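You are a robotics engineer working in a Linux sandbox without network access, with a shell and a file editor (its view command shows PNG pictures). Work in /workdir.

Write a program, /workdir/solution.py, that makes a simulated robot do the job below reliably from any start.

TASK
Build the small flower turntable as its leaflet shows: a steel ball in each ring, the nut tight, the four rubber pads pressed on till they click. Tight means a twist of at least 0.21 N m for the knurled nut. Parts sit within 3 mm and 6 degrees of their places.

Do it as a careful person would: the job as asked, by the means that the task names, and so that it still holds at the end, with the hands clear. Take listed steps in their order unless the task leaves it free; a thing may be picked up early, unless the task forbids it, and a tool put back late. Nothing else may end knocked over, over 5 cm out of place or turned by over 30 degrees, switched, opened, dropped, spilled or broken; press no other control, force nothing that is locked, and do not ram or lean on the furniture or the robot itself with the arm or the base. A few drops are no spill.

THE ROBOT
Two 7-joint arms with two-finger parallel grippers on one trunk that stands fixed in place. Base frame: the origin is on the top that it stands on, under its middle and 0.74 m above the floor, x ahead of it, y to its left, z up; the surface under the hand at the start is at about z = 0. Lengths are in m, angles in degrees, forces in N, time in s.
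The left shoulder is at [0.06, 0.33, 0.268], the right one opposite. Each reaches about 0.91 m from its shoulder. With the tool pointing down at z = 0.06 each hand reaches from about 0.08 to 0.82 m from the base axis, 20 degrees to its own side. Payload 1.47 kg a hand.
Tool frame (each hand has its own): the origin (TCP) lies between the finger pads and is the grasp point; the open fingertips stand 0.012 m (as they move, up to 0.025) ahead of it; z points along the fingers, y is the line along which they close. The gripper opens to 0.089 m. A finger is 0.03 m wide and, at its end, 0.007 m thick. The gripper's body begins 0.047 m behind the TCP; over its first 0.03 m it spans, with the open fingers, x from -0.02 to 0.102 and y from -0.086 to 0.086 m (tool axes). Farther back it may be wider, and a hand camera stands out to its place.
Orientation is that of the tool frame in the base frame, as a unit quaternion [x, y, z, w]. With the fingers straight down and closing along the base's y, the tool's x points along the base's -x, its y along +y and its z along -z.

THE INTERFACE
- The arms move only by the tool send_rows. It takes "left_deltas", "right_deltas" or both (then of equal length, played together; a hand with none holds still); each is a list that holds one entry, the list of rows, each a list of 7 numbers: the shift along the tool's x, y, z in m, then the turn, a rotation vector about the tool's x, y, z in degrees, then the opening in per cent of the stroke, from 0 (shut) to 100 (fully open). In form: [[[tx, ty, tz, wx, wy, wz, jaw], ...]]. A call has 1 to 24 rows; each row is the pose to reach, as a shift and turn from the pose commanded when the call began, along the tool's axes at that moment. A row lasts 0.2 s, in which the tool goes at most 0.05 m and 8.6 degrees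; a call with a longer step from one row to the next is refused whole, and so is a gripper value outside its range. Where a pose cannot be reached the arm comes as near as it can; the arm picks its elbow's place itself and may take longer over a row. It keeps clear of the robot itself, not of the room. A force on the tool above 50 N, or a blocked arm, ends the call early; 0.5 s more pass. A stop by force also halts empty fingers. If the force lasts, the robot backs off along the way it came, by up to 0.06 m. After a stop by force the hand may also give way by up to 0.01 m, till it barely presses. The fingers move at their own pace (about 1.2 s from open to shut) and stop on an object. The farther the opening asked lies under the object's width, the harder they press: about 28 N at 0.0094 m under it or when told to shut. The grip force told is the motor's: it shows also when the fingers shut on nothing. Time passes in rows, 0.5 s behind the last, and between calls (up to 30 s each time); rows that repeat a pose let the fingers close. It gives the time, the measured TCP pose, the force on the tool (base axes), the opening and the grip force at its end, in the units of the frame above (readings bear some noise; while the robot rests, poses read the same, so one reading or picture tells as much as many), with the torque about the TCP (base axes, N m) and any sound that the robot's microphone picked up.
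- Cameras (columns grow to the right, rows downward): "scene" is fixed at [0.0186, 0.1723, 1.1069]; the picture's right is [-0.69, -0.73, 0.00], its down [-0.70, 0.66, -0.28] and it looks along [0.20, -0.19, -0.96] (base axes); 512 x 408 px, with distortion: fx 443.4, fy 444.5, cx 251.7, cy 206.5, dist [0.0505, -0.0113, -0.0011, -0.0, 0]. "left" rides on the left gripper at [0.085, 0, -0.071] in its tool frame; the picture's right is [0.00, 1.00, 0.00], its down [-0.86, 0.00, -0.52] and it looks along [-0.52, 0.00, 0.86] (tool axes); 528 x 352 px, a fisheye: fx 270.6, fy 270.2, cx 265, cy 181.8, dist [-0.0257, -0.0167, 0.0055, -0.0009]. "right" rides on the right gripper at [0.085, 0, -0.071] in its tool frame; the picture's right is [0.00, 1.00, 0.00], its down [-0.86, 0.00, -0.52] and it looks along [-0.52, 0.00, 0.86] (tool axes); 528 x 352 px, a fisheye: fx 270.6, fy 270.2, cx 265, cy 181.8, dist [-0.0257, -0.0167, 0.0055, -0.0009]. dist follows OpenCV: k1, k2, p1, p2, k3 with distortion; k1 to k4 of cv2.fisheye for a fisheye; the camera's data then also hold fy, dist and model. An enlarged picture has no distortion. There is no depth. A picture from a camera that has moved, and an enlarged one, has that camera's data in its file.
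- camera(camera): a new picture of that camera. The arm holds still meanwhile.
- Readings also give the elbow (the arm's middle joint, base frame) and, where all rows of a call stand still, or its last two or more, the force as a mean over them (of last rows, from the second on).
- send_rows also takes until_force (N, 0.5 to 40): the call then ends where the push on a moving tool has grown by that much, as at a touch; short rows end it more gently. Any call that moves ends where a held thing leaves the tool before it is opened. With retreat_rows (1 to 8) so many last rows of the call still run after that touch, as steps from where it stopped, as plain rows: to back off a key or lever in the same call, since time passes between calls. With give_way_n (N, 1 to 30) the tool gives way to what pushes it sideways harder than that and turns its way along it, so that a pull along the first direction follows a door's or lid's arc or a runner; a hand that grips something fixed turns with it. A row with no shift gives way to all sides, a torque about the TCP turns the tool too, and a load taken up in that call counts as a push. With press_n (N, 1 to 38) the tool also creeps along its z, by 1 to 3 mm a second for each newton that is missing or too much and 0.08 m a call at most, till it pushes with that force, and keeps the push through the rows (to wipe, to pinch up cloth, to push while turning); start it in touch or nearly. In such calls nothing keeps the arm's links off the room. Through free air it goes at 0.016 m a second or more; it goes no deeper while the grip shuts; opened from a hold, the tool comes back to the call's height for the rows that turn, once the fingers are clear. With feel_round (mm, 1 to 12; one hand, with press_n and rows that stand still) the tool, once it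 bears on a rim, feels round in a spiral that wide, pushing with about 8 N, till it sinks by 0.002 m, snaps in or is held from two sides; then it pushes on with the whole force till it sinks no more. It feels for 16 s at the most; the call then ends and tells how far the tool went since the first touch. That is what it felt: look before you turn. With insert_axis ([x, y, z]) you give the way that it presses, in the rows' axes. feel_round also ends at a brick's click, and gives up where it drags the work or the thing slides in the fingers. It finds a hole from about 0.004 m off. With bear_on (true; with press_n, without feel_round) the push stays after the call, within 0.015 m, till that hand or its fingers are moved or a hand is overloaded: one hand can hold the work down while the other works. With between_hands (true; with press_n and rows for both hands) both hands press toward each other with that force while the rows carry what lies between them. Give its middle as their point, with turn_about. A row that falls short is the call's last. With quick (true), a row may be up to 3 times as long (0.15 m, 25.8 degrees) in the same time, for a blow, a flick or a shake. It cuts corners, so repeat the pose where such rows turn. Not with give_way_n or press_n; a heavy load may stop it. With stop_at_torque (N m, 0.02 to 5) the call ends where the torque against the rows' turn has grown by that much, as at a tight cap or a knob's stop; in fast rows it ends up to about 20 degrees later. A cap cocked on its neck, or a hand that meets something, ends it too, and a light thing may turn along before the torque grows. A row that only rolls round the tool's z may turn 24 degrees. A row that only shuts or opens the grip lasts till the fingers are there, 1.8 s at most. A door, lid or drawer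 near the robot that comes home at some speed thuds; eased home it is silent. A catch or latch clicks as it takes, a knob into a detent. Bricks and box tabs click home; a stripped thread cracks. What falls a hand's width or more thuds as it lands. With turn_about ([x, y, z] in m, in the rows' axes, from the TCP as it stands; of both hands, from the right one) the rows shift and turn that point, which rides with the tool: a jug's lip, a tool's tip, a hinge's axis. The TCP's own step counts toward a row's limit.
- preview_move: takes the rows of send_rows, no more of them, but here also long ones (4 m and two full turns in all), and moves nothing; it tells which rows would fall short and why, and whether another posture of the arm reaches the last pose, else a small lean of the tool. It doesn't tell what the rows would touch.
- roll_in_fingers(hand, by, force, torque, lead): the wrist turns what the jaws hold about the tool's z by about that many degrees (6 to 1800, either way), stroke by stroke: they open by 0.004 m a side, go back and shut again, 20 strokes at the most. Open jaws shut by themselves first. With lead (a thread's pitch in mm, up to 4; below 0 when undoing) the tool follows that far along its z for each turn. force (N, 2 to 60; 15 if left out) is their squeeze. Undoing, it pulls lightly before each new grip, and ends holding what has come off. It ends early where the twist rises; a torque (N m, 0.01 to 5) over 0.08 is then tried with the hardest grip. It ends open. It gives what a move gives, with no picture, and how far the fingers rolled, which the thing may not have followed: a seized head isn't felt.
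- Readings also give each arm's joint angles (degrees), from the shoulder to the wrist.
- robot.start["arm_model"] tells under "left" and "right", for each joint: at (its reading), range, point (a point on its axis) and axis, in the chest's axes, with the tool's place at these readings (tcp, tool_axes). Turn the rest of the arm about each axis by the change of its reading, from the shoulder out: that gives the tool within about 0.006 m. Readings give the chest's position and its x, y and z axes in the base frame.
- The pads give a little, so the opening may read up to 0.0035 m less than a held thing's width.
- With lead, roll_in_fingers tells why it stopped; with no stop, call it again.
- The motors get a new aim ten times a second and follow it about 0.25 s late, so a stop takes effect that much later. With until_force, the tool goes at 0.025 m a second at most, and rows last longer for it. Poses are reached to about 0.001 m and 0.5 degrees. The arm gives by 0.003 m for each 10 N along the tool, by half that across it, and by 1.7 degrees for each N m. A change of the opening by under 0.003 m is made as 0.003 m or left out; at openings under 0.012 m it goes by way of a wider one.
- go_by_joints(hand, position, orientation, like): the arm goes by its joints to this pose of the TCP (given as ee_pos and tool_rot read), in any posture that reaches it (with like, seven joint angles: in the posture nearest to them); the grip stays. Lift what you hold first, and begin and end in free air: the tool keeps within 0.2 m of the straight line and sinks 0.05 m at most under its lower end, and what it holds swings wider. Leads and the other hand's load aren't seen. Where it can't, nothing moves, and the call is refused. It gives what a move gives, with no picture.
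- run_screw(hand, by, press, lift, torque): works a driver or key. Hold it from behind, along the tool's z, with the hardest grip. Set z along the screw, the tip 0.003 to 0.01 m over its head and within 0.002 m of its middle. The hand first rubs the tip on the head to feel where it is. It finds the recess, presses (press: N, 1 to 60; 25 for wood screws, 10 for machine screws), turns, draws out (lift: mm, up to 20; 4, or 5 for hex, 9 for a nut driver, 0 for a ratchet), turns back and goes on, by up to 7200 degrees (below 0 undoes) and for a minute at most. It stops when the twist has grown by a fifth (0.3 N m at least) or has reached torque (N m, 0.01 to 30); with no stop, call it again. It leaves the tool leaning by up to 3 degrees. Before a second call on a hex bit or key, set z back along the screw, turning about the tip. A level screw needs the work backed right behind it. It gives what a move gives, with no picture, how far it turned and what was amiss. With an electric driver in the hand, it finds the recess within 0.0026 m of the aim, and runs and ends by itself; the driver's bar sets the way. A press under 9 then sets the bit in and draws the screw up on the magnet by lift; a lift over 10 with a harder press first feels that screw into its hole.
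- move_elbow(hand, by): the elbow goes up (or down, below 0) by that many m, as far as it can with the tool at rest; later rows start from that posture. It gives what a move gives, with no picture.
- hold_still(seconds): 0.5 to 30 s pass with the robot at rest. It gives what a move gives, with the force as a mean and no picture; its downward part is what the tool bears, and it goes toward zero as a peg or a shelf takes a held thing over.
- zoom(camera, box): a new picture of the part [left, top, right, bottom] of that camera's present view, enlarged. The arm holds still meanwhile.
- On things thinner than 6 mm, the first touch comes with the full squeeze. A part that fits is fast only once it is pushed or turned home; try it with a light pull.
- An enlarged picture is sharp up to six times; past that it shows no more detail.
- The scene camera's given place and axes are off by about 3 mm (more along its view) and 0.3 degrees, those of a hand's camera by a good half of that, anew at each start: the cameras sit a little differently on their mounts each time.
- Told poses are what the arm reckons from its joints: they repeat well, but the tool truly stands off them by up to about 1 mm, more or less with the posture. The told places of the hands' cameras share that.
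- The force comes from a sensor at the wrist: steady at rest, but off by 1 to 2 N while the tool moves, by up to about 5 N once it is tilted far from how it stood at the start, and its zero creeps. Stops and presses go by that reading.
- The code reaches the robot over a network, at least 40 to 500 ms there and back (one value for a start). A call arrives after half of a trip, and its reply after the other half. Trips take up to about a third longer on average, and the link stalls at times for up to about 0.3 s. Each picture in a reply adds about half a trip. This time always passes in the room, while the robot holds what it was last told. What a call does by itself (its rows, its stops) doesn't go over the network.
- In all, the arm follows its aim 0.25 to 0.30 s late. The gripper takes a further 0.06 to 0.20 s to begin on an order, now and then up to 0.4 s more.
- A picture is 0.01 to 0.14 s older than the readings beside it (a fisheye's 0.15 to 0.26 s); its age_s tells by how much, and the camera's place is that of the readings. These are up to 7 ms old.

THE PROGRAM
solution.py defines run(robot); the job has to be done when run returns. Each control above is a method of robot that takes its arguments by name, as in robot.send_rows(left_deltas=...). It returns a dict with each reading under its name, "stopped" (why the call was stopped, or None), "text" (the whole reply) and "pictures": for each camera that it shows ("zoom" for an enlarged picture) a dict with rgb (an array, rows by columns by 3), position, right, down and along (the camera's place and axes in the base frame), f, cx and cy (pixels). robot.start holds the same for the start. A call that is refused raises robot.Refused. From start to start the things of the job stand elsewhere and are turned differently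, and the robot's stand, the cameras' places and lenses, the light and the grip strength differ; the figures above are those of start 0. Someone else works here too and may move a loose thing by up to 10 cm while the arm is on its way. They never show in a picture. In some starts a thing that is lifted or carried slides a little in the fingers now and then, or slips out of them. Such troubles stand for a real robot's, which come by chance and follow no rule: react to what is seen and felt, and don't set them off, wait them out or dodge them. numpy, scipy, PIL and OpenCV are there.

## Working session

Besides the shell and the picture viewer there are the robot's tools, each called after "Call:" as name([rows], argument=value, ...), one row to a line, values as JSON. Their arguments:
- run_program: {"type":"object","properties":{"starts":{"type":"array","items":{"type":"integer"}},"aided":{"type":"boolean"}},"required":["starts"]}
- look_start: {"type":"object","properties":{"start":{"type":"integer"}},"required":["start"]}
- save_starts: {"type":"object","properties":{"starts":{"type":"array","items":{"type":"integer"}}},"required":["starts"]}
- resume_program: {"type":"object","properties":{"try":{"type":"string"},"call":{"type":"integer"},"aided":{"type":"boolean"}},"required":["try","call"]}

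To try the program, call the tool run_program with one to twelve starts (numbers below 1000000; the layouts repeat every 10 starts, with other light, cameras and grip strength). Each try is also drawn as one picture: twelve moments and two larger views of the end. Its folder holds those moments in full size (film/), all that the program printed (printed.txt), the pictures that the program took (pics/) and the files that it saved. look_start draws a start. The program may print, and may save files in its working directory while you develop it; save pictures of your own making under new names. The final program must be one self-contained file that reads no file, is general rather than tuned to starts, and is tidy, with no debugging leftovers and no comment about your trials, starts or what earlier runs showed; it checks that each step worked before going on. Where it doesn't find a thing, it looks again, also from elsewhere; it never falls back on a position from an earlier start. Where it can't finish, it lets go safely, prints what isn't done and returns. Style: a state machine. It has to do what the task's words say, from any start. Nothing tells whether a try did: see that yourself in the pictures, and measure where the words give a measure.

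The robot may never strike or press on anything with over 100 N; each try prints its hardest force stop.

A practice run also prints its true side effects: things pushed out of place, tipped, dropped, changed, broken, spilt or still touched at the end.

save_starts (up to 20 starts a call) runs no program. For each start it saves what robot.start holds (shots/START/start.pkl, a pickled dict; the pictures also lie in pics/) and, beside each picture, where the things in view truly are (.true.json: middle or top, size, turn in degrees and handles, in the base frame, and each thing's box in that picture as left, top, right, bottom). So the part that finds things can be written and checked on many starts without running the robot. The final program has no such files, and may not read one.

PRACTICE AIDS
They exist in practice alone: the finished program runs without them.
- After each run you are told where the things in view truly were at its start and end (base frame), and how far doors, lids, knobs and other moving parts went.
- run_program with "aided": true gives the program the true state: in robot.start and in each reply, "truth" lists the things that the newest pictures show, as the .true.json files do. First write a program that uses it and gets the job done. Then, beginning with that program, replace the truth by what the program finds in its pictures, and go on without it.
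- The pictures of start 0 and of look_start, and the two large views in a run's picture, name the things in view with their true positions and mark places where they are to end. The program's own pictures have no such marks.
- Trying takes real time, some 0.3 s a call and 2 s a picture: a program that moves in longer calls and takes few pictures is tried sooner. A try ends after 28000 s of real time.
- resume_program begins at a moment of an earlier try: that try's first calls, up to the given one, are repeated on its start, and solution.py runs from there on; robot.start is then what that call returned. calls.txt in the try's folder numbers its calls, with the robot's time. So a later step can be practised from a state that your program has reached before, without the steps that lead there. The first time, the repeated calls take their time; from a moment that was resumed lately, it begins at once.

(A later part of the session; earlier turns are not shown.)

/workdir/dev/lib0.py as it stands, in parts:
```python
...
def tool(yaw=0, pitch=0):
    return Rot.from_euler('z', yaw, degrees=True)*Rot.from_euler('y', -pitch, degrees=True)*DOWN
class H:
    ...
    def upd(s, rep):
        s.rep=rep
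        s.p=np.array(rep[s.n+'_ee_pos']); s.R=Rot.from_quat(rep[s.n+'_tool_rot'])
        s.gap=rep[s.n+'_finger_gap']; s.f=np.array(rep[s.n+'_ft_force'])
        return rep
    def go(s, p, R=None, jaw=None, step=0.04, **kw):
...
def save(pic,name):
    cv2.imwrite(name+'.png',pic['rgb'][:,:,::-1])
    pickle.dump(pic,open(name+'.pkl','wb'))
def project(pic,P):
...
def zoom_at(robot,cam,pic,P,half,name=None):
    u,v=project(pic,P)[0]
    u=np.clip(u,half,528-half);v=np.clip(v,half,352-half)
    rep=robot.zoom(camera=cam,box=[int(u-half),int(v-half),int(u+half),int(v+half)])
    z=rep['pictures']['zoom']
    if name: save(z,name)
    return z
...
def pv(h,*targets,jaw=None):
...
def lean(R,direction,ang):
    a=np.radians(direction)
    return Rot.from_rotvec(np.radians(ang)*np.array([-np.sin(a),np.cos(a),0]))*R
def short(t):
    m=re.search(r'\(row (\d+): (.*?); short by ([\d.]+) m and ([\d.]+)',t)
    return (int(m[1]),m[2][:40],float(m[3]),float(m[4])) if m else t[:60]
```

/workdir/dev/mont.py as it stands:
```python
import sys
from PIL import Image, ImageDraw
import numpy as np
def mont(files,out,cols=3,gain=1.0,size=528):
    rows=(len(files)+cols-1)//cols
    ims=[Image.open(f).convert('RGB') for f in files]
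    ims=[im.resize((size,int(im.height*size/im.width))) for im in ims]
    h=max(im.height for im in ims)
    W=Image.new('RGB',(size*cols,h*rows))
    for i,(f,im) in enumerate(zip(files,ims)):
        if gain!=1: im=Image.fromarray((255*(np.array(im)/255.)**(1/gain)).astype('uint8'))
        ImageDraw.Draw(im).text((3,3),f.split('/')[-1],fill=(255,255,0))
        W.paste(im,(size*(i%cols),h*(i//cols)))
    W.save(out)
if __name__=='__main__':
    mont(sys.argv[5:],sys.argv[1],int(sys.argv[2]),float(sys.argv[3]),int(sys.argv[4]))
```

Call:
run_program(starts=[6])

```text
start 6: the program ran to its end; ended at 47 s after 258 calls; force stops 0; side effects: none; picture: runs/006_start6/film.png
truly, at the start (base frame, m): green spindle base middle [0.289, -0.042, 0.035], turned -91.0 degrees; brass bush middle [0.431, -0.156, 0.015], turned -82.0 degrees; ball cage middle [0.289, -0.255, 0.005], turned -87.0 degrees; steel ball middle [0.259, -0.452, 0.019], turned -56.0 degrees; steel ball middle [0.294, -0.429, 0.019], turned -56.0 degrees; steel ball middle [0.329, -0.406, 0.019], turned -56.0 degrees; steel ball middle [0.364, -0.383, 0.019], turned -56.0 degrees; steel ball middle [0.282, -0.487, 0.019], turned -56.0 degrees; steel ball middle [0.317, -0.464, 0.019], turned -56.0 degrees; steel ball middle [0.352, -0.441, 0.019], turned -56.0 degrees; steel ball middle [0.387, -0.418, 0.019], turned -56.0 degrees; plywood disc middle [0.275, 0.192, 0.012], turned -73.0 degrees; thick washer middle [0.417, -0.215, 0.004], turned -75.0 degrees; knurled nut middle [0.462, -0.284, 0.006], turned -75.0 degrees; rubber pad middle [0.459, 0.096, 0.013], turned -51.0 degrees; rubber pad middle [0.521, 0.179, 0.013], turned -65.0 degrees
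truly, at the end (base frame, m): green spindle base middle [0.289, -0.042, 0.035], turned -91.0 degrees; brass bush middle [0.431, -0.156, 0.015], turned -82.0 degrees; ball cage middle [0.289, -0.255, 0.005], turned -87.0 degrees; steel ball middle [0.259, -0.452, 0.019], turned -56.0 degrees; steel ball middle [0.294, -0.429, 0.019], turned -56.0 degrees; steel ball middle [0.329, -0.406, 0.019], turned -56.0 degrees; steel ball middle [0.364, -0.383, 0.019], turned -56.0 degrees; steel ball middle [0.282, -0.487, 0.019], turned -56.0 degrees; steel ball middle [0.317, -0.464, 0.019], turned -56.0 degrees; steel ball middle [0.352, -0.441, 0.019], turned -56.0 degrees; steel ball middle [0.387, -0.418, 0.019], turned -56.0 degrees; plywood disc middle [0.275, 0.192, 0.012], turned -73.0 degrees; thick washer middle [0.417, -0.215, 0.004], turned -75.0 degrees; knurled nut middle [0.462, -0.284, 0.006], turned -75.0 degrees; rubber pad middle [0.459, 0.096, 0.013], turned -51.0 degrees; rubber pad middle [0.521, 0.179, 0.013], turned -65.0 degrees
s end (1 ", "(1, 'joint 2, 7 at its end (1 ", "(1, 'joint 2, 7 at its end (1 ", "(1, 'joint 2, 7 at its end (1 "]
R 30 40 -180 ["(1, 'joint 2, 7 at its end (1 ", "(1, 'joint 2, 7 at its end (1 ", "(1, 'joint 2, 7 at its end (1 ", "(1, 'joint 2, 7 at its end (1 ", "(1, 'joint 2, 7 at its end (1 ", "(1, 'joint 2, 7 at its end (1 "]
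18.95680546760559
[ 0.1509 -0.4505  0.5998] [-155.9, -43.8, 17.6, 69.6, 24.6, 150.5, 168.8] [0.218, -0.2769, 0.5139]
[26.9, -6.6, 21.0, 120.1, 2.4, 66.4, -43.2]
L -30 0 ["(2, 'the arm is stre", "(2, 'the arm is stre", "(2, 'the arm is stre", "(2, 'the arm is stre", "(2, 'the arm is stre", "(2, 'the arm is stre", "(2, 'the arm is stre"]
L -30 45 ["(2, 'the arm is stre", "(2, 'the arm is stre", "(2, 'the arm is stre", "(2, 'the arm is stre", "(2, 'the arm is stre", "(2, 'the arm is stre", "(2, 'the arm is stre"]
L -30 90 ["(2, 'the arm is stre", "(2, 'the arm is stre", "(2, 'the arm is stre", "(2, 'the arm is stre", "(2, 'the arm is stre", "(2, 'the arm is stre", "(2, 'the arm is stre"]
L -30 135 ["(2, 'the arm is stre", "(2, 'the arm is stre", "(2, 'the arm is stre", "(2, 'the arm is stre", "(2, 'the arm is stre", "(2, 'the arm is stre", "(2, 'the arm is stre"]
L -30 180 ["(2, 'the arm is stre", "(2, 'the arm is stre", "(2, 'the arm is stre", "(2, 'the arm is stre", "(2, 'the arm is stre", "(2, 'the arm is stre", "(2, 'the arm is stre"]
L -30 210 ["(2, 'the arm is stre", "(2, 'the arm is stre", "(2, 'the arm is stre", "(2, 'the arm is stre", "(2, 'the arm is stre", "(2, 'the arm is stre", "(2, 'the arm is stre"]
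L 20 0 ['0.168*', '0.152*', '0.132*', '0.113*', '0.127*', '0.109*', '0.116*']
L 20 45 ['0.168*', '0.152*', '0.133*', '0.115*', '0.150*', '0.133*', '0.153*']
L 20 90 ['0.161', '0.130*', '0.115*', '0.116*', '0.123*', '0.115*', '0.123*']
L 20 135 ['0.161', '0.130*', '0.115*', '0.116*', '0.122*', '0.115*', '0.126*']
L 20 180 ['0.161', '0.113', '0.107*', '0.112*', '0.106*', '0.109*', '0.106*']
L 20 210 ['0.161', '0.113', '0.103*', '0.106*', '0.102*', '0.103*', '0.102*']
L 45 0 ['0.156', '0.113', '0.109*', '0.113*', '0.107*', '0.110*', '0.110*']
L 45 45 ['0.176*', '0.159*', '0.140*', '0.119*', '0.148*', '0.126*', '0.145*']
L 45 90 ['0.156', '0.107', '0.107*', '0.112*', '0.119*', '0.110*', '0.133*']
L 45 135 ['0.156', '0.130*', '0.113*', '0.112*', '0.120*', '0.112*', '0.127*']
L 45 180 ['0.156', '0.113', '0.109*', '0.113*', '0.107*', '0.110*', '0.110*']
L 45 210 ['0.156', '0.110', '0.103*', '0.107*', '0.103*', '0.104*', '0.102*']
```

```bash
cd /workdir; head -22 runs/006_start6/printed.txt | cut -c1-200; cd runs/006_start6; ls pics film; python3 ../../dev/mont.py /tmp/m1.png 3 1.0 512 pics/258_scene.png film/11*.png film/00*.png
```

```text
[-118.0, -116.3, 37.1, 135.6, 69.8, 144.4, 175.7]
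R 100 0 -20 ['0.283', '0.237', '0.194', '0.151', '0.300', '(1, "the arm would meet the ro']
R 100 0 -45 ['0.283', '0.237', '0.194', '0.151', "(2, 'joint 2, 7 at its end (1 ", "(1, 'joint 2, 7 at its end (1 "]
R 100 0 -90 ["(1, 'joint 2, 7 at its end (1 ", "(1, 'joint 2, 7 at its end (1 ", "(1, 'joint 2, 7 at its end (1 ", "(1, 'joint 2, 7 at its end (1 ", "(1, 'joint 2, 7 at its end (1 ", "(1, 'joint 2, 7 
R 100 0 -135 ["(1, 'joint 2, 7 at its end (1 ", "(1, 'joint 2, 7 at its end (1 ", "(1, 'joint 2, 7 at its end (1 ", "(1, 'joint 2, 7 at its end (1 ", "(1, 'joint 2, 7 at its end (1 ", "(1, 'joint 2, 7
R 100 0 -180 ["(1, 'joint 2, 7 at its end (1 ", "(1, 'joint 2, 7 at its end (1 ", "(1, 'joint 2, 7 at its end (1 ", "(1, 'joint 2, 7 at its end (1 ", "(1, 'joint 2, 7 at its end (1 ", "(1, 'joint 2, 7
R 30 -35 -20 ['0.283', '0.235', '0.185', '0.139', '0.230', '0.266']
R 30 -35 -45 ['0.283', '0.235', '0.185', '0.139', "(2, 'joint 2, 7 at its end (1 ", "(1, 'joint 2, 7 at its end (1 "]
R 30 -35 -90 ["(1, 'joint 2, 7 at its end (1 ", "(1, 'joint 2, 7 at its end (1 ", "(1, 'joint 2, 7 at its end (1 ", "(1, 'joint 2, 7 at its end (1 ", "(1, 'joint 2, 7 at its end (1 ", "(1, 'joint 2, 7
R 30 -35 -135 ["(1, 'joint 2, 7 at its end (1 ", "(1, 'joint 2, 7 at its end (1 ", "(1, 'joint 2, 7 at its end (1 ", "(1, 'joint 2, 7 at its end (1 ", "(1, 'joint 2, 7 at its end (1 ", "(1, 'joint 2, 
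R 30 -35 -180 ["(1, 'joint 2, 7 at its end (1 ", "(1, 'joint 2, 7 at its end (1 ", "(1, 'joint 2, 7 at its end (1 ", "(1, 'joint 2, 7 at its end (1 ", "(1, 'joint 2, 7 at its end (1 ", "(1, 'joint 2, 
R 30 0 -20 ['0.283', '0.237', '0.194', '0.151', '0.300', '(1, "the arm would meet the ro']
R 30 0 -45 ['0.283', '0.237', '0.194', '0.151', "(2, 'joint 2, 7 at its end (1 ", "(1, 'joint 2, 7 at its end (1 "]
R 30 0 -90 ["(1, 'joint 2, 7 at its end (1 ", "(1, 'joint 2, 7 at its end (1 ", "(1, 'joint 2, 7 at its end (1 ", "(1, 'joint 2, 7 at its end (1 ", "(1, 'joint 2, 7 at its end (1 ", "(1, 'joint 2, 7 a
R 30 0 -135 ["(1, 'joint 2, 7 at its end (1 ", "(1, 'joint 2, 7 at its end (1 ", "(1, 'joint 2, 7 at its end (1 ", "(1, 'joint 2, 7 at its end (1 ", "(1, 'joint 2, 7 at its end (1 ", "(1, 'joint 2, 7 
R 30 0 -180 ["(1, 'joint 2, 7 at its end (1 ", "(1, 'joint 2, 7 at its end (1 ", "(1, 'joint 2, 7 at its end (1 ", "(1, 'joint 2, 7 at its end (1 ", "(1, 'joint 2, 7 at its end (1 ", "(1, 'joint 2, 7 
R 30 40 -20 ['(1, "the arm would meet the ro', '(1, "the arm would meet the ro', '(1, "the arm would meet the ro', '(1, "the arm would meet the ro', '(1, "the arm would meet the ro', '(1, "the arm wou
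R 30 40 -45 ['(1, "the arm would meet the ro', '(1, "the arm would meet the ro', '(1, "the arm would meet the ro', '(1, "the arm would meet the ro', '(1, "the arm would meet the ro', "(1, 'joint 2, 7 
R 30 40 -90 ["(1, 'joint 2, 7 at its end (1 ", "(1, 'joint 2, 7 at its end (1 ", "(1, 'joint 2, 7 at its end (1 ", "(1, 'joint 2, 7 at its end (1 ", "(1, 'joint 2, 7 at its end (1 ", "(1, 'joint 2, 7 
R 30 40 -135 ["(1, 'joint 2, 7 at its end (1 ", "(1, 'joint 2, 7 at its end (1 ", "(1, 'joint 2, 7 at its end (1 ", "(1, 'joint 2, 7 at its end (1 ", "(1, 'joint 2, 7 at its end (1 ", "(1, 'joint 2, 7
R 30 40 -180 ["(1, 'joint 2, 7 at its end (1 ", "(1, 'joint 2, 7 at its end (1 ", "(1, 'joint 2, 7 at its end (1 ", "(1, 'joint 2, 7 at its end (1 ", "(1, 'joint 2, 7 at its end (1 ", "(1, 'joint 2, 7
18.95680546760559
film:
00_0s.png
01_6s.png
02_11s.png
03_16s.png
04_21s.png
05_27s.png
06_27s.png
07_32s.png
08_37s.png
09_42s.png
10_46s.png
11_47s.png

pics:
000_left.json
000_left.png
000_right.json
000_right.png
000_scene.json
000_scene.png
266_scene.json
266_scene.pngTraceback (most recent call last):
  File "/workdir/runs/006_start6/../../dev/mont.py", line 16, in <module>
    mont(sys.argv[5:],sys.argv[1],int(sys.argv[2]),float(sys.argv[3]),int(sys.argv[4]))
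    ~~~~^^^^^^^^^^^^^^^^^^^^^^^^^^^^^^^^^^^^^^^^^^^^^^^^^^^^^^^^^^^^^^^^^^^^^^^^^^^^^^^
  File "/workdir/runs/006_start6/../../dev/mont.py", line 6, in mont
    ims=[Image.open(f).convert('RGB') for f in files]
         ~~~~~~~~~~^^^
    fp = builtins.open(filename, "rb")
FileNotFoundError: [Errno 2] No such file or directory: 'pics/258_scene.png'
```

View /workdir/runs/006_start6/film.png

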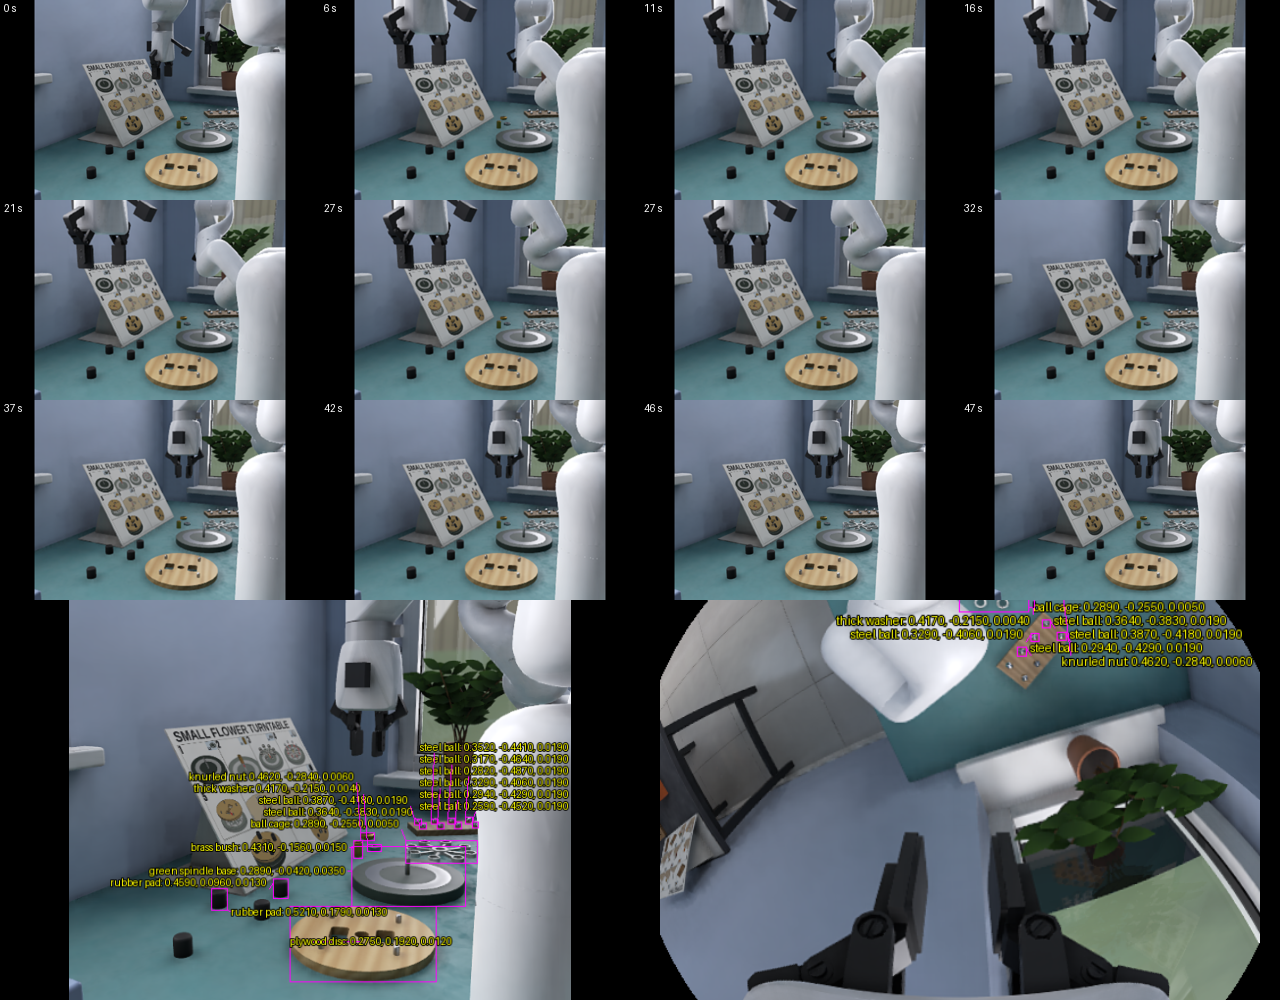

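```bash
cd /workdir; cat >> dev/lib0.py <<'E'
class Kin:
    def __init__(s,start,name):
        m=start['arm_model'][name]; s.name=name
        s.at=np.array(m['at']); s.rng=np.array(m['range']); s.pt=np.array(m['point'])+start['chest position']
        s.ax=np.array(m['axis']); s.ax/=np.linalg.norm(s.ax,axis=1)[:,None]
        s.tcp=np.array(m['tcp'])+start['chest position']; s.T=Rot.from_matrix(np.array(m['tool_axes']).T).as_matrix()
        s.sg=1 if name=='right' else -1
    def fk(s,q):
        M=np.eye(3);t=np.zeros(3);P=[];A=[]
        for i in range(7):
            p=M@s.pt[i]+t;a=M@s.ax[i];P.append(p);A.append(a)
            Q=cv2.Rodrigues(a*np.radians(q[i]-s.at[i]))[0]
            M=Q@M;t=Q@(t-p)+p
        return M@s.tcp+t,M@s.T,np.array(P),np.array(A)
    def ik(s,p,R,sw=0):
        R=R.as_matrix(); d=np.array(p)-s.pt[0]; az=np.degrees(np.arctan2(d[1],d[0]))
        yaw=np.degrees(np.arctan2(-R[0,1],R[1,1]))
        q=np.array([s.sg*az,0,0,125,0,55,(s.sg*(az-yaw))%360-180.]); q[0]+=sw; q[2]-=sw
        for it in range(80):
            c,T,P,A=s.fk(q)
            e=np.r_[p-c,0.3*cv2.Rodrigues(R@T.T)[0].ravel()]
            if np.linalg.norm(e)<1e-4: break
            J=np.r_[np.cross(A,c-P).T,0.3*A.T]; J[:,2]=0
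            dq=J.T@np.linalg.solve(J@J.T+1e-4*np.eye(6),e)
            q+=np.degrees(dq*min(1,0.3/np.abs(dq).max()))
        return q,np.linalg.norm(e)
def jump(h,p,R,sw=0):
    if not hasattr(h,'k'): h.k=Kin(h.r.start,h.n)
    q,e=h.k.ik(np.array(p),R,sw)
    try:
        rep=h.upd(h.r.go_by_joints(hand=h.n,position=[float(v) for v in p],orientation=[float(v) for v in R.as_quat()],like=[float(v) for v in q]))
    except h.r.Refused as ex:
        print('refused',np.round(q),ex); return None
    return rep
E
cat dev/lib0.py > /tmp/t.py; cat >> /tmp/t.py <<'E'
st=pickle.load(open('shots/6/start.pkl','rb'))
np.set_printoptions(precision=3,suppress=True,linewidth=150)
for n in ('right','left'):
    k=Kin(st,n)
    print(k.fk([0,0,0,90,0,90,0]))
    sg=k.sg
    for p,y in (([0.36,-0.25*sg,0.2],-90*sg),([0.3,0.04,0.1],0),([0.24,-.33*sg,0.04],-180*sg)):
        print(k.ik(np.array(p),tool(y)))
E
python3 /tmp/t.py
cat dev/lib0.py > solution.py; cat >> solution.py <<'E'
import time
def run(robot):
    L=H(robot,'left'); R=H(robot,'right')
    L.go([0.35,0.40,0.30])
    C=np.array([0.06,-0.33,0.04])
    R.go(R.p,jaw=30); R.go(R.p); R.go(R.p)
    first=True
    for az in (-30,20):
      e=np.array([np.cos(np.radians(az)),np.sin(np.radians(az)),0])
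      for dy in (-45,-90,-135,-180):
        for sw in (-50,0,50):
            rep=jump(R,C+0.28*e+[0,0,0.12],tool(az+dy),sw)
            if rep is None: continue
            if first: print(rep['text']); first=False
            out=[]
            for ld,ln in ((0,0),(0,7),(0,14),(0,21),(0,28)):
                Q=lean(tool(az+dy),az+ld,ln)
                t=pv(R,(C+0.28*e+[0,0,.1],Q),(C+0.28*e,Q),(C+0.07*e,Q))
                s=short(t)
                out.append(f'{0.07+s[2]:.3f}{"*" if "body" not in s[1] else ""}' if isinstance(s,tuple) and s[0]==3 else str(s)[:30])
            print(az,dy,sw,' '.join(out),np.round(R.rep['right_joint angles']).astype(int),R.rep['time'])
E
```

```text
(array([ 0.531, -0.33 ,  0.392]), array([[ 1.,  0., -0.],
       [ 0., -1.,  0.],
       [-0., -0., -1.]]), array([[ 0.06 , -0.33 ,  0.268],
       [ 0.06 , -0.33 ,  0.268],
       [ 0.06 , -0.33 ,  0.561],
       [ 0.112, -0.33 ,  0.561],
       [ 0.455, -0.33 ,  0.638],
       [ 0.455, -0.33 ,  0.638],
       [ 0.531, -0.33 ,  0.541]]), array([[ 0.,  0.,  1.],
       [ 0.,  1.,  0.],
       [ 0., -0.,  1.],
       [-0.,  1.,  0.],
       [ 1.,  0., -0.],
       [-0.,  1.,  0.],
       [-0.,  0., -1.]]))
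(array([ 14.956, -30.178,   0.   , 149.617,   0.005,  60.554, -75.036]), np.float64(9.12144992780359e-05))
(array([  57.029,    5.772,    0.   ,  133.174,    0.   ,   41.048, -122.959]), np.float64(2.950427082029104e-07))
(array([  0.073, -42.317,   0.   , 186.674,   0.013,  35.638,   0.073]), np.float64(2.31596069034645e-06))
(array([0.531, 0.33 , 0.392]), array([[ 1.,  0.,  0.],
       [ 0., -1.,  0.],
       [ 0., -0., -1.]]), array([[0.06 , 0.33 , 0.268],
       [0.06 , 0.33 , 0.268],
       [0.06 , 0.33 , 0.561],
       [0.112, 0.33 , 0.561],
       [0.455, 0.33 , 0.638],
       [0.455, 0.33 , 0.638],
       [0.531, 0.33 , 0.541]]), array([[ 0.,  0., -1.],
       [-0.,  1.,  0.],
       [-0., -0., -1.],
       [-0.,  1., -0.],
       [-1., -0.,  0.],
       [-0.,  1.,  0.],
       [-0., -0.,  1.]]))
(array([ 14.92 , -30.186,   0.   , 149.617,  -0.001,  60.571, -75.084]), np.float64(9.117761522258707e-05))
(array([  50.373,   -5.361,    0.   ,  146.431,   -0.001,   38.934, -129.629]), np.float64(3.0195940687883543e-06))
(array([ -0.024, -42.35 ,   0.   , 186.67 ,  -0.005,  35.684,  -0.023]), np.float64(2.326361176094539e-06))
```

Call:
run_program(starts=[6])

```text
start 6: the program ran to its end; ended at 79 s after 148 calls; force stops 0; side effects: none; picture: runs/007_start6/film.png
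truly, at the start (base frame, m): green spindle base middle [0.289, -0.042, 0.035], turned -91.0 degrees; brass bush middle [0.431, -0.156, 0.015], turned -82.0 degrees; ball cage middle [0.289, -0.255, 0.005], turned -87.0 degrees; steel ball middle [0.259, -0.452, 0.019], turned -56.0 degrees; steel ball middle [0.294, -0.429, 0.019], turned -56.0 degrees; steel ball middle [0.329, -0.406, 0.019], turned -56.0 degrees; steel ball middle [0.364, -0.383, 0.019], turned -56.0 degrees; steel ball middle [0.282, -0.487, 0.019], turned -56.0 degrees; steel ball middle [0.317, -0.464, 0.019], turned -56.0 degrees; steel ball middle [0.352, -0.441, 0.019], turned -56.0 degrees; steel ball middle [0.387, -0.418, 0.019], turned -56.0 degrees; plywood disc middle [0.275, 0.192, 0.012], turned -73.0 degrees; thick washer middle [0.417, -0.215, 0.004], turned -75.0 degrees; knurled nut middle [0.462, -0.284, 0.006], turned -75.0 degrees; rubber pad middle [0.459, 0.096, 0.013], turned -51.0 degrees; rubber pad middle [0.521, 0.179, 0.013], turned -65.0 degrees
truly, at the end (base frame, m): green spindle base middle [0.289, -0.042, 0.035], turned -91.0 degrees; brass bush middle [0.431, -0.156, 0.015], turned -82.0 degrees; ball cage middle [0.289, -0.255, 0.005], turned -87.0 degrees; steel ball middle [0.259, -0.452, 0.019], turned -56.0 degrees; steel ball middle [0.294, -0.429, 0.019], turned -56.0 degrees; steel ball middle [0.329, -0.406, 0.019], turned -56.0 degrees; steel ball middle [0.364, -0.383, 0.019], turned -56.0 degrees; steel ball middle [0.282, -0.487, 0.019], turned -56.0 degrees; steel ball middle [0.317, -0.464, 0.019], turned -56.0 degrees; steel ball middle [0.352, -0.441, 0.019], turned -56.0 degrees; steel ball middle [0.387, -0.418, 0.019], turned -56.0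 degrees; plywood disc middle [0.275, 0.192, 0.012], turned -73.0 degrees; thick washer middle [0.417, -0.215, 0.004], turned -75.0 degrees; knurled nut middle [0.462, -0.284, 0.006], turned -75.0 degrees; rubber pad middle [0.459, 0.096, 0.013], turned -51.0 degrees; rubber pad middle [0.521, 0.179, 0.013], turned -65.0 degrees
1, -0.01, -0.02]
left_finger_gap: 0.0888
left_gripper_force: 0.0
left_joint angles: [22.9, -40.9, -26.4, 136.0, -17.1, 82.3, -175.4]
left_elbow: [-0.075, 0.4121, 0.5198]
right_ee_pos: [0.3023, -0.4704, 0.1604]
right_tool_rot: [0.607, 0.794, 0.0, 0.0]
right_ft_force: [-0.2, -0.2, 0.3]
right_moment: [0.03, -0.03, 0.01]
right_finger_gap: 0.0264
right_gripper_force: 0.1
right_joint angles: [-78.2, -47.7, 45.7, 156.9, 35.6, 65.5, -165.3]
right_elbow: [0.0571, -0.1339, 0.492]
chest position: [-0.0001, -0.0001, 0.2679]
chest axes: [[1.0, 0.0, 0.0], [0.0, 1.0, 0.0], [0.0, 0.0, 1.0]]
-30 -45 -50 0.191 0.148 0.109 0.111 0.113 [ -78  -48   46  157   36   66 -165] 13.8
-30 -45 0 0.174* 0.144* 0.109 0.112* 0.113 [ -30  -34    0  159    0   55 -135] 16.1
-30 -45 50 0.174* 0.147 0.109 0.112 0.114 [  22  -51  -49  156  -40   68 -102] 18.5
-30 -90 -50 0.191 0.147 0.126 0.123 0.119 [ -79  -48   46  157   37   66 -121] 21.9
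-30 -90 0 0.174* 0.144* 0.142* 0.117 0.113 [-28 -34  -2 159  -1  55 -89] 24.4
-30 -90 50 0.174* 0.147 0.128 0.119 0.115 [ 22 -51 -49 156 -39  68 -57] 26.7
-30 -135 -50 0.193 0.148 0.111* 0.112 0.121 [-80 -49  47 157  37  66 -76] 30.1
-30 -135 0 0.174* 0.144* 0.111 0.111* 0.115 [-29 -34  -1 159  -1  55 -44] 32.6
-30 -135 50 0.174* 0.147 0.111* 0.112 0.114 [ 25 -53 -51 156 -41  70 -10] 35.1
-30 -180 -50 0.192 0.147 0.108 0.100 0.112 [-80 -49  47 157  37  67 -32] 38.5
-30 -180 0 0.174* 0.144* 0.108 0.112* 0.103 [-29 -34  -1 159   0  55   0] 40.9
-30 -180 50 0.174* 0.147 0.108 0.102 0.104 [ 22 -50 -49 156 -39  68  33] 43.3
20 -45 -50 0.192 0.147 0.111 0.112* 0.116 [ -29  -48   47  157   37   66 -166] 48.6
20 -45 0 0.174* 0.143* 0.112 0.113* 0.117 [  20  -34    0  159    0   55 -135] 50.9
20 -45 50 0.174* 0.147 0.112 0.114 0.116 [  72  -50  -49  156  -39   68 -102] 53.3
20 -90 -50 0.192 0.147 0.129 0.123 0.121 [ -30  -49   47  157   37   66 -121] 56.6
20 -90 0 0.174* 0.144* 0.144* 0.116 0.115 [ 20 -34  -1 159   0  55 -90] 59.0
20 -90 50 0.174* 0.147 0.129 0.117 0.116 [ 71 -50 -48 156 -38  67 -58] 61.4
20 -135 -50 0.192 0.147 0.111 0.112* 0.123 [-30 -49  47 157  38  67 -77] 64.8
20 -135 0 0.173* 0.144* 0.111 0.112* 0.116 [ 20 -34   0 159   0  55 -45] 67.2
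20 -135 50 0.174* 0.148 0.111* 0.112 0.115 [ 71 -50 -48 157 -38  67 -13] 69.5
20 -180 -50 0.195 0.148 0.108* 0.101 0.111 [-35 -53  51 156  42  70 -35] 73.2
20 -180 0 0.174* 0.144* 0.107 0.111* 0.103 [ 20 -34   0 159   0  55   0] 75.7
20 -180 50 0.174* 0.147 0.107 0.103 0.106 [ 70 -50 -48 157 -38  67  32] 78.0
```

```bash
cd /workdir; cat >> dev/lib0.py <<'E'
CAM=np.array([0.085,0,-0.071])
def campose(P,dist,yaw,obl,off=0):
    # camera sees P at 'obl' degrees from vertical, 'off' degrees below its optical axis
    R=tool(yaw,obl-off-31.2)
    a=np.radians(31.2+off)
    d=R.apply([-np.sin(a),0,np.cos(a)])
    return np.array(P)-dist*d-R.apply(CAM),R
def zoom_r(robot,cam,pic,P,r,name=None):
    d=np.linalg.norm(np.array(P)-pic['position'])
    return zoom_at(robot,cam,pic,P,min(175,max(44,int(pic['f']*r/d))),name)
def touch(h,x,y,z0):
    h.go([x,y,z0+0.025+0.012],jaw=0); h.go(h.p); h.go(h.p); p0=h.p.copy(); f0=h.f.copy()
    rep=h.go(h.p-[0,0,0.02],until_force=2,step=0.002)
    print('touch',x,y,'z',h.p[2],h.f-f0,h.gap,rep['stopped'])
    h.go([x,y,0.12])
E
cat dev/lib0.py > solution.py; cat >> solution.py <<'E'
def run(robot):
    L=H(robot,'left'); R=H(robot,'right')
    jump(R,[0.36,-0.36,0.3],tool(-90))
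    def view(h,name,P,dist,yaw,obl,off,zs):
        p,Q=campose(P,dist,yaw,obl,off)
        if jump(h,[p[0],p[1],max(p[2],0.17)],Q) is None: return
        h.go(p,Q); h.go(p,Q)
        pic=robot.camera(camera=h.n)['pictures'][h.n]; save(pic,name)
        for i,(X,r) in enumerate(zs): zoom_r(robot,h.n,pic,X,r,f'{name}_{i}')
        h.go([p[0],p[1],max(p[2],0.17)])
    B=[0.258,0.118,0.02]
    for i,(yaw,obl,d) in enumerate(((0,25,.25),(70,25,.25),(140,25,.25),(210,25,.25),(90,2,.25),(90,50,.25),(180,40,.21))):
        view(L,f'base{i}',B,d,yaw,obl,-5,[(B,0.105),([.258,.118,.05],0.025)])
    D=[0.265,0.382,0.012]
    for i,(yaw,obl,d) in enumerate(((90,20,.25),(160,10,.25),(210,10,.25),(90,50,.25))):
        view(L,f'disc{i}',D,d,yaw,obl,-5,[(D,0.105),(D,0.055)])
    for i,(yaw,obl,d) in enumerate(((0,25,.17),(60,10,.17),(-30,45,.18))):
        P=[0.402,0.201,0.013]; view(L,f'pad{i}',P,d,yaw,obl,-5,[(P,0.02)])
    jump(R,[0.30,-0.36,0.45],tool(-90))
    C=[0.259,-0.103,0.005]
    for i,(yaw,obl,d) in enumerate(((0,20,.2),(90,5,.2),(180,35,.2))):
        view(L,f'cage{i}',C,d,yaw,obl,-5,[(C,0.08),(C,0.025)])
    for n,P in (('bush',[0.428,0.004,0.015]),('washer',[0.422,-0.065,0.004]),('nut',[0.429,-0.149,0.006])):
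        for i,(yaw,obl,d) in enumerate(((0,20,.17),(50,10,.17),(-30,45,.18))):
            view(L,f'{n}{i}',P,d,yaw,obl,-5,[(P,0.02)])
    jump(L,[0.258,0.118,0.2],tool(90)); L.go(L.p,jaw=0);L.go(L.p);L.go(L.p)
    touch(L,0.258,0.06,0.02); touch(L,0.258,0.035,0.02); touch(L,0.33,0.0,0.0); touch(L,0.265,0.32,0.012)
    jump(L,[0.35,0.3,0.3],tool(90))
    T=[0.25,-0.286,0.015]
    for i,(yaw,obl,d) in enumerate(((-90,15,.2),(-150,15,.2),(-90,60,.2))):
        view(R,f'tray{i}',T,d,yaw,obl,-5,[([0.21,-0.283,0.015],0.11),([0.273,-0.288,0.015],0.03)])
    jump(R,[0.273,-0.288,0.15],tool(-185)); R.go(R.p,jaw=0);R.go(R.p);R.go(R.p)
    touch(R,0.273,-0.288,0.015); touch(R,0.33,-0.288,0.0)
    R.go([0.33,-0.13,0.12],tool(-90),jaw=35); R.go(R.p); R.go(R.p)
    print(R.p,R.gap)
    view(L,'fing',R.p,0.22,-75,75,-5,[(R.p,0.04),(R.p+[0,0,.08],0.11)]) if False else None
    p,Q=campose(R.p,0.24,-88,70,-5)
    jump(L,[0.40,0.15,0.25],tool(-30))
    print(pv(L,(p,Q)))
    L.go(p,Q); pic=robot.camera(camera='left')['pictures']['left']; save(pic,'fing')
    zoom_r(robot,'left',pic,R.p,0.04,'fing_0'); zoom_r(robot,'left',pic,R.p+[0,0,.08],0.12,'fing_1')
    R.go(R.p,tool(-180)); print(R.p)
    zoom_r(robot,'left',pic,R.p,0.04,'fing_2'); zoom_r(robot,'left',pic,R.p+[0,0,.08],0.12,'fing_3')
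E
```

```text
(no output)
```

Call:
run_program(starts=[0])

```text
start 0: the program ran to its end; ended at 229 s after 244 calls; force stops 0; side effects: none; picture: runs/008_start0/film.png
truly, at the start (base frame, m): green spindle base middle [0.258, 0.118, 0.035], turned -81.0 degrees; brass bush middle [0.428, 0.004, 0.015], turned -106.0 degrees; ball cage middle [0.259, -0.103, 0.005], turned -79.0 degrees; steel ball middle [0.149, -0.256, 0.019], turned -95.0 degrees; steel ball middle [0.191, -0.26, 0.019], turned -95.0 degrees; steel ball middle [0.233, -0.263, 0.019], turned -95.0 degrees; steel ball middle [0.275, -0.267, 0.019], turned -95.0 degrees; steel ball middle [0.146, -0.298, 0.019], turned -95.0 degrees; steel ball middle [0.188, -0.302, 0.019], turned -95.0 degrees; steel ball middle [0.229, -0.305, 0.019], turned -95.0 degrees; steel ball middle [0.271, -0.309, 0.019], turned -95.0 degrees; plywood disc middle [0.265, 0.382, 0.012], turned -100.0 degrees; thick washer middle [0.422, -0.065, 0.004], turned -100.0 degrees; knurled nut middle [0.429, -0.149, 0.006], turned -58.0 degrees; rubber pad middle [0.402, 0.201, 0.013], turned -77.0 degrees; rubber pad middle [0.446, 0.329, 0.013], turned -95.0 degrees
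truly, at the end (base frame, m): green spindle base middle [0.258, 0.118, 0.035], turned -81.0 degrees; brass bush middle [0.428, 0.004, 0.015], turned -106.0 degrees; ball cage middle [0.259, -0.103, 0.005], turned -79.0 degrees; steel ball middle [0.149, -0.256, 0.019], turned -95.0 degrees; steel ball middle [0.191, -0.26, 0.019], turned -95.0 degrees; steel ball middle [0.233, -0.263, 0.019], turned -95.0 degrees; steel ball middle [0.275, -0.267, 0.019], turned -95.0 degrees; steel ball middle [0.146, -0.298, 0.019], turned -95.0 degrees; steel ball middle [0.188, -0.302, 0.019], turned -95.0 degrees; steel ball middle [0.229, -0.305, 0.019], turned -95.0 degrees; steel ball middle [0.271, -0.309, 0.019], turned -95.0 degrees; plywood disc middle [0.265, 0.382, 0.012], turned -100.0 degrees; thick washer middle [0.422, -0.065, 0.004], turned -100.0 degrees; knurled nut middle [0.429, -0.149, 0.006], turned -58.0 degrees; rubber pad middle [0.402, 0.201, 0.013], turned -77.0 degrees; rubber pad middle [0.446, 0.329, 0.013], turned -95.0 degrees
touch 0.258 0.06 z 0.0439 [0.1 0.  0.5] 0.0 stopped in row 9 (left hand): the force on the tool changed by as much as was asked; the commanded pose now lies on the row's line, as far along as the tool got
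touch 0.258 0.035 z 0.0438 [ 0.  -0.1  0.8] 0.0 stopped in row 9 (left hand): the force on the tool changed by as much as was asked; the commanded pose now lies on the row's line, as far along as the tool got
touch 0.33 0.0 z 0.0238 [ 0.3 -0.1  0.6] 0.0 stopped in row 8 (left hand): the force on the tool changed by as much as was asked; the commanded pose now lies on the row's line, as far along as the tool got
touch 0.265 0.32 z 0.0361 [0.1 0.  0.7] 0.0 stopped in row 9 (left hand): the force on the tool changed by as much as was asked; the commanded pose now lies on the row's line, as far along as the tool got
touch 0.273 -0.288 z 0.039 [-0.9  0.6  1.1] 0.0 stopped in row 9 (right hand): the force on the tool changed by as much as was asked; the commanded pose now lies on the row's line, as far along as the tool got
touch 0.33 -0.288 z 0.0249 [ 0.6 -0.1  0.6] 0.0 stopped in row 8 (right hand): the force on the tool changed by as much as was asked; the commanded pose now lies on the row's line, as far along as the tool got
[ 0.3301 -0.1301  0.1197] 0.0308
every row is in reach
[ 0.3301 -0.1302  0.1194]
```

```bash
cd /workdir/runs/008_start0; python3 ../../dev/mont.py /tmp/m1.png 3 1.2 450 fing_0.png fing_1.png fing_2.png fing_3.png tray0_0.png tray2_1.png base4_0.png cage1_0.png disc1_0.png
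```

```text
(no output)
```

View /tmp/m1.png

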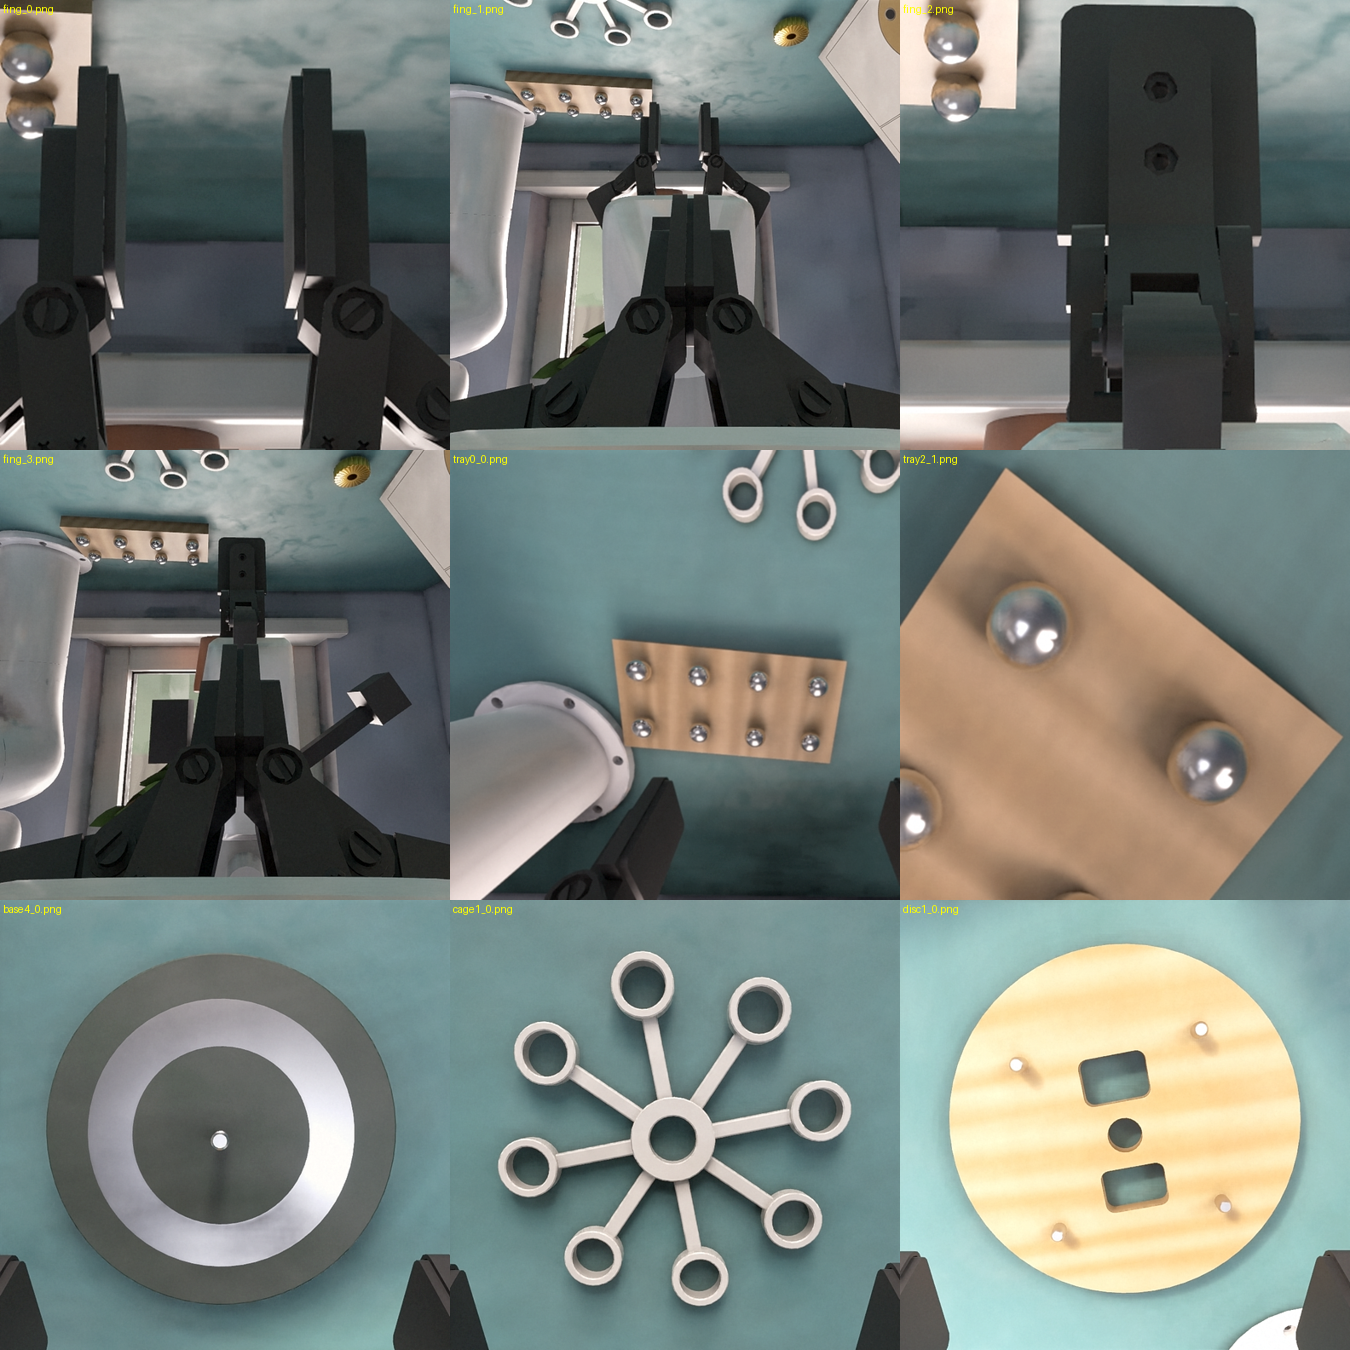

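```bash
cd /workdir; cat > dev/fit0.py <<'E'
import numpy as np, cv2, pickle
from scipy.optimize import least_squares
from scipy.spatial.transform import Rotation as Rot
from scipy.ndimage import gaussian_filter1d
from lib0 import project
np.set_printoptions(precision=3,suppress=True,linewidth=170)
def corr(pic,c):
    A=np.stack([pic['right'],pic['down'],pic['along']],1)
    A=Rot.from_matrix(A).as_matrix()
    A2=A@cv2.Rodrigues(np.array(c[3:6],float))[0]
    q=dict(pic);q['position']=pic['position']+A@c[:3];q['right'],q['down'],q['along']=A2.T
    return q
def circle(c,r,n=90,a0=0,a1=360):
    a=np.radians(np.linspace(a0,a1,n,endpoint=False))
    return np.array(c)+r*np.stack([np.cos(a),np.sin(a),0*a],1),np.stack([-np.sin(a),np.cos(a),0*a],1)
def cat(*L): return np.concatenate([l[0] for l in L]),np.concatenate([l[1] for l in L])
def edges(pic,P,T,W):
    uv=project(pic,P);t=project(pic,P+1e-4*T)-uv;t/=np.linalg.norm(t,axis=1)[:,None];n=np.stack([t[:,1],-t[:,0]],1)
    s=np.arange(-W-3,W+3.01,0.5)
    g=uv[:,None]+n[:,None]*s[None,:,None]
    im=pic['rgb'].astype(np.float32)
    pr=sum(cv2.remap(im,(g[...,0]+k*t[:,:1]).astype('f4'),(g[...,1]+k*t[:,1:]).astype('f4'),cv2.INTER_LINEAR,borderMode=cv2.BORDER_REPLICATE) for k in(-1,0,1))/3
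    d=np.linalg.norm(gaussian_filter1d(pr,1.5,axis=1,order=1),axis=2)
    i=6+np.argmax(d[:,6:-6],1);r=np.arange(len(i));a,b,c=d[r,i-1],d[r,i],d[r,i+1]
    o=s[i]+0.5*np.clip(0.5*(a-c)/np.minimum(a-2*b+c,-1e-6),-1,1)
    ok=(b>=a)&(b>=c)&(b>1.5)&(uv.min(1)>3)&(uv.max(1)<524)
    return uv+n*o[:,None],n,ok
def fit(pics,model,x0,Ws=(12,6,3,2,2),cal=None):
    x=np.array(x0,float)
    for W in Ws:
        def cam(p,x): return corr(p,x[:6] if cal is None else cal)
        E=[edges(cam(p,x),*model(x,p),W) for p in pics]
        def res(x): return np.concatenate([((project(cam(p,x),model(x,p)[0])-e[0])*e[1]).sum(1)[e[2]] for p,e in zip(pics,E)])
        r=least_squares(res,x,loss='cauchy',f_scale=max(0.3,W/6),x_scale=1e-3);x=r.x
    print('n',len(r.fun),'med',np.median(abs(r.fun)))
    return x
def draw(pic,P,name,k=2):
    im=cv2.resize(pic['rgb'][:,:,::-1],None,fx=k,fy=k,interpolation=cv2.INTER_CUBIC)
    for u,v in project(pic,P): cv2.circle(im,(int(((u+.5)*k-.5)*16),int(((v+.5)*k-.5)*16)),16,(0,0,255),-1,cv2.LINE_AA,4)
    cv2.imwrite(name,im)
def ortho(pic,c,half,res):
    n=int(2*half/res);g=(np.arange(n)-(n-1)/2)*res
    X,Y=np.meshgrid(g,-g);P=np.stack([X+c[0],Y+c[1],X*0+c[2]],-1)
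    uv=project(pic,P.reshape(-1,3)).reshape(n,n,2).astype('f4')
    return cv2.remap(pic['rgb'],uv[...,0],uv[...,1],cv2.INTER_CUBIC)
E
cat > dev/m1.py <<'E'
from fit0 import *
ld=lambda n:pickle.load(open(f'../runs/008_start0/{n}.pkl','rb'))
pics=[ld(f'base{i}_0') for i in range(7)]
def m(x,p):
    c=[x[6],x[7],x[8]]
    return cat(circle(c,x[9]),circle(c,x[10]))
x=fit(pics,m,[0]*6+[.258,.118,.02,.048,.072]);print(x*1000)
x=fit(pics[:4],m,x);print(x*1000)
x=fit(pics,m,x);cal=x[:6];B=x[6:9];np.save('/tmp/cal.npy',cal)
for p in pics:
    print(fit([p],lambda x,p:cat(circle(x,.048),circle(x,.072)),B,cal=cal)*1000)
print('outer',fit(pics[4:5],lambda x,p:circle([*B[:2],.02],x[0]),[.095],cal=cal)*1000)
sp=[ld(f'base{i}_1') for i in range(7)]
print('spindle',fit(sp,lambda x,p:circle(x[:3],x[3],40),[*B[:2],.069,.003],cal=cal,Ws=(4,3,2,2))*1000)
def tile(name,c,half,res):
    im=ortho(corr(ld(name),cal),c,half,res)[:,:,::-1].copy();n=len(im)
    return im
cv2.imwrite('/tmp/m1.png',np.hstack([tile('disc1_0',[.265,.382,.012],.1,.00025),tile('cage1_0',[.259,-.103,.009],.08,.0002)]))
E
cd dev; python3 m1.py
```

```text
n 1203 med 0.229994369283737
[  0.319   0.591   1.999  -1.243   5.605  -0.835 258.13  118.533  20.308  48.306  72.565]
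n 720 med 0.07347127333229811
[  10.849  -64.276 -130.354   -0.419  -16.931   33.123  258.548  119.11  -162.249  105.205  158.116]
n 792 med 0.09208787691038932
n 29 med 0.7617408125473697
[ 426.276   87.917 -400.769]
n 20 med 0.4878801661165685
[ 255.496  209.758 -252.665]
n 29 med 0.5332384292993204
[  91.023  269.547 -512.904]
n 26 med 0.5040948955181405
[ 139.925   83.313 -327.997]
n 30 med 0.519602781036507
[ 258.456  123.864 -178.533]
n 18 med 0.5369090432015801
[ 258.615  125.693 -133.115]
n 18 med 0.4955644344884138
[ 240.824  121.042 -139.772]
n 19 med 0.820609297307475
outer [97.755]
n 0 med nan
spindle [258.438 119.009  69.      3.   ]
numpy/_core/fromnumeric.py:3860: RuntimeWarning: Mean of empty slice.
  return _methods._mean(a, axis=axis, dtype=dtype,
numpy/_core/_methods.py:144: RuntimeWarning: invalid value encountered in scalar divide
  ret = ret.dtype.type(ret / rcount)
```

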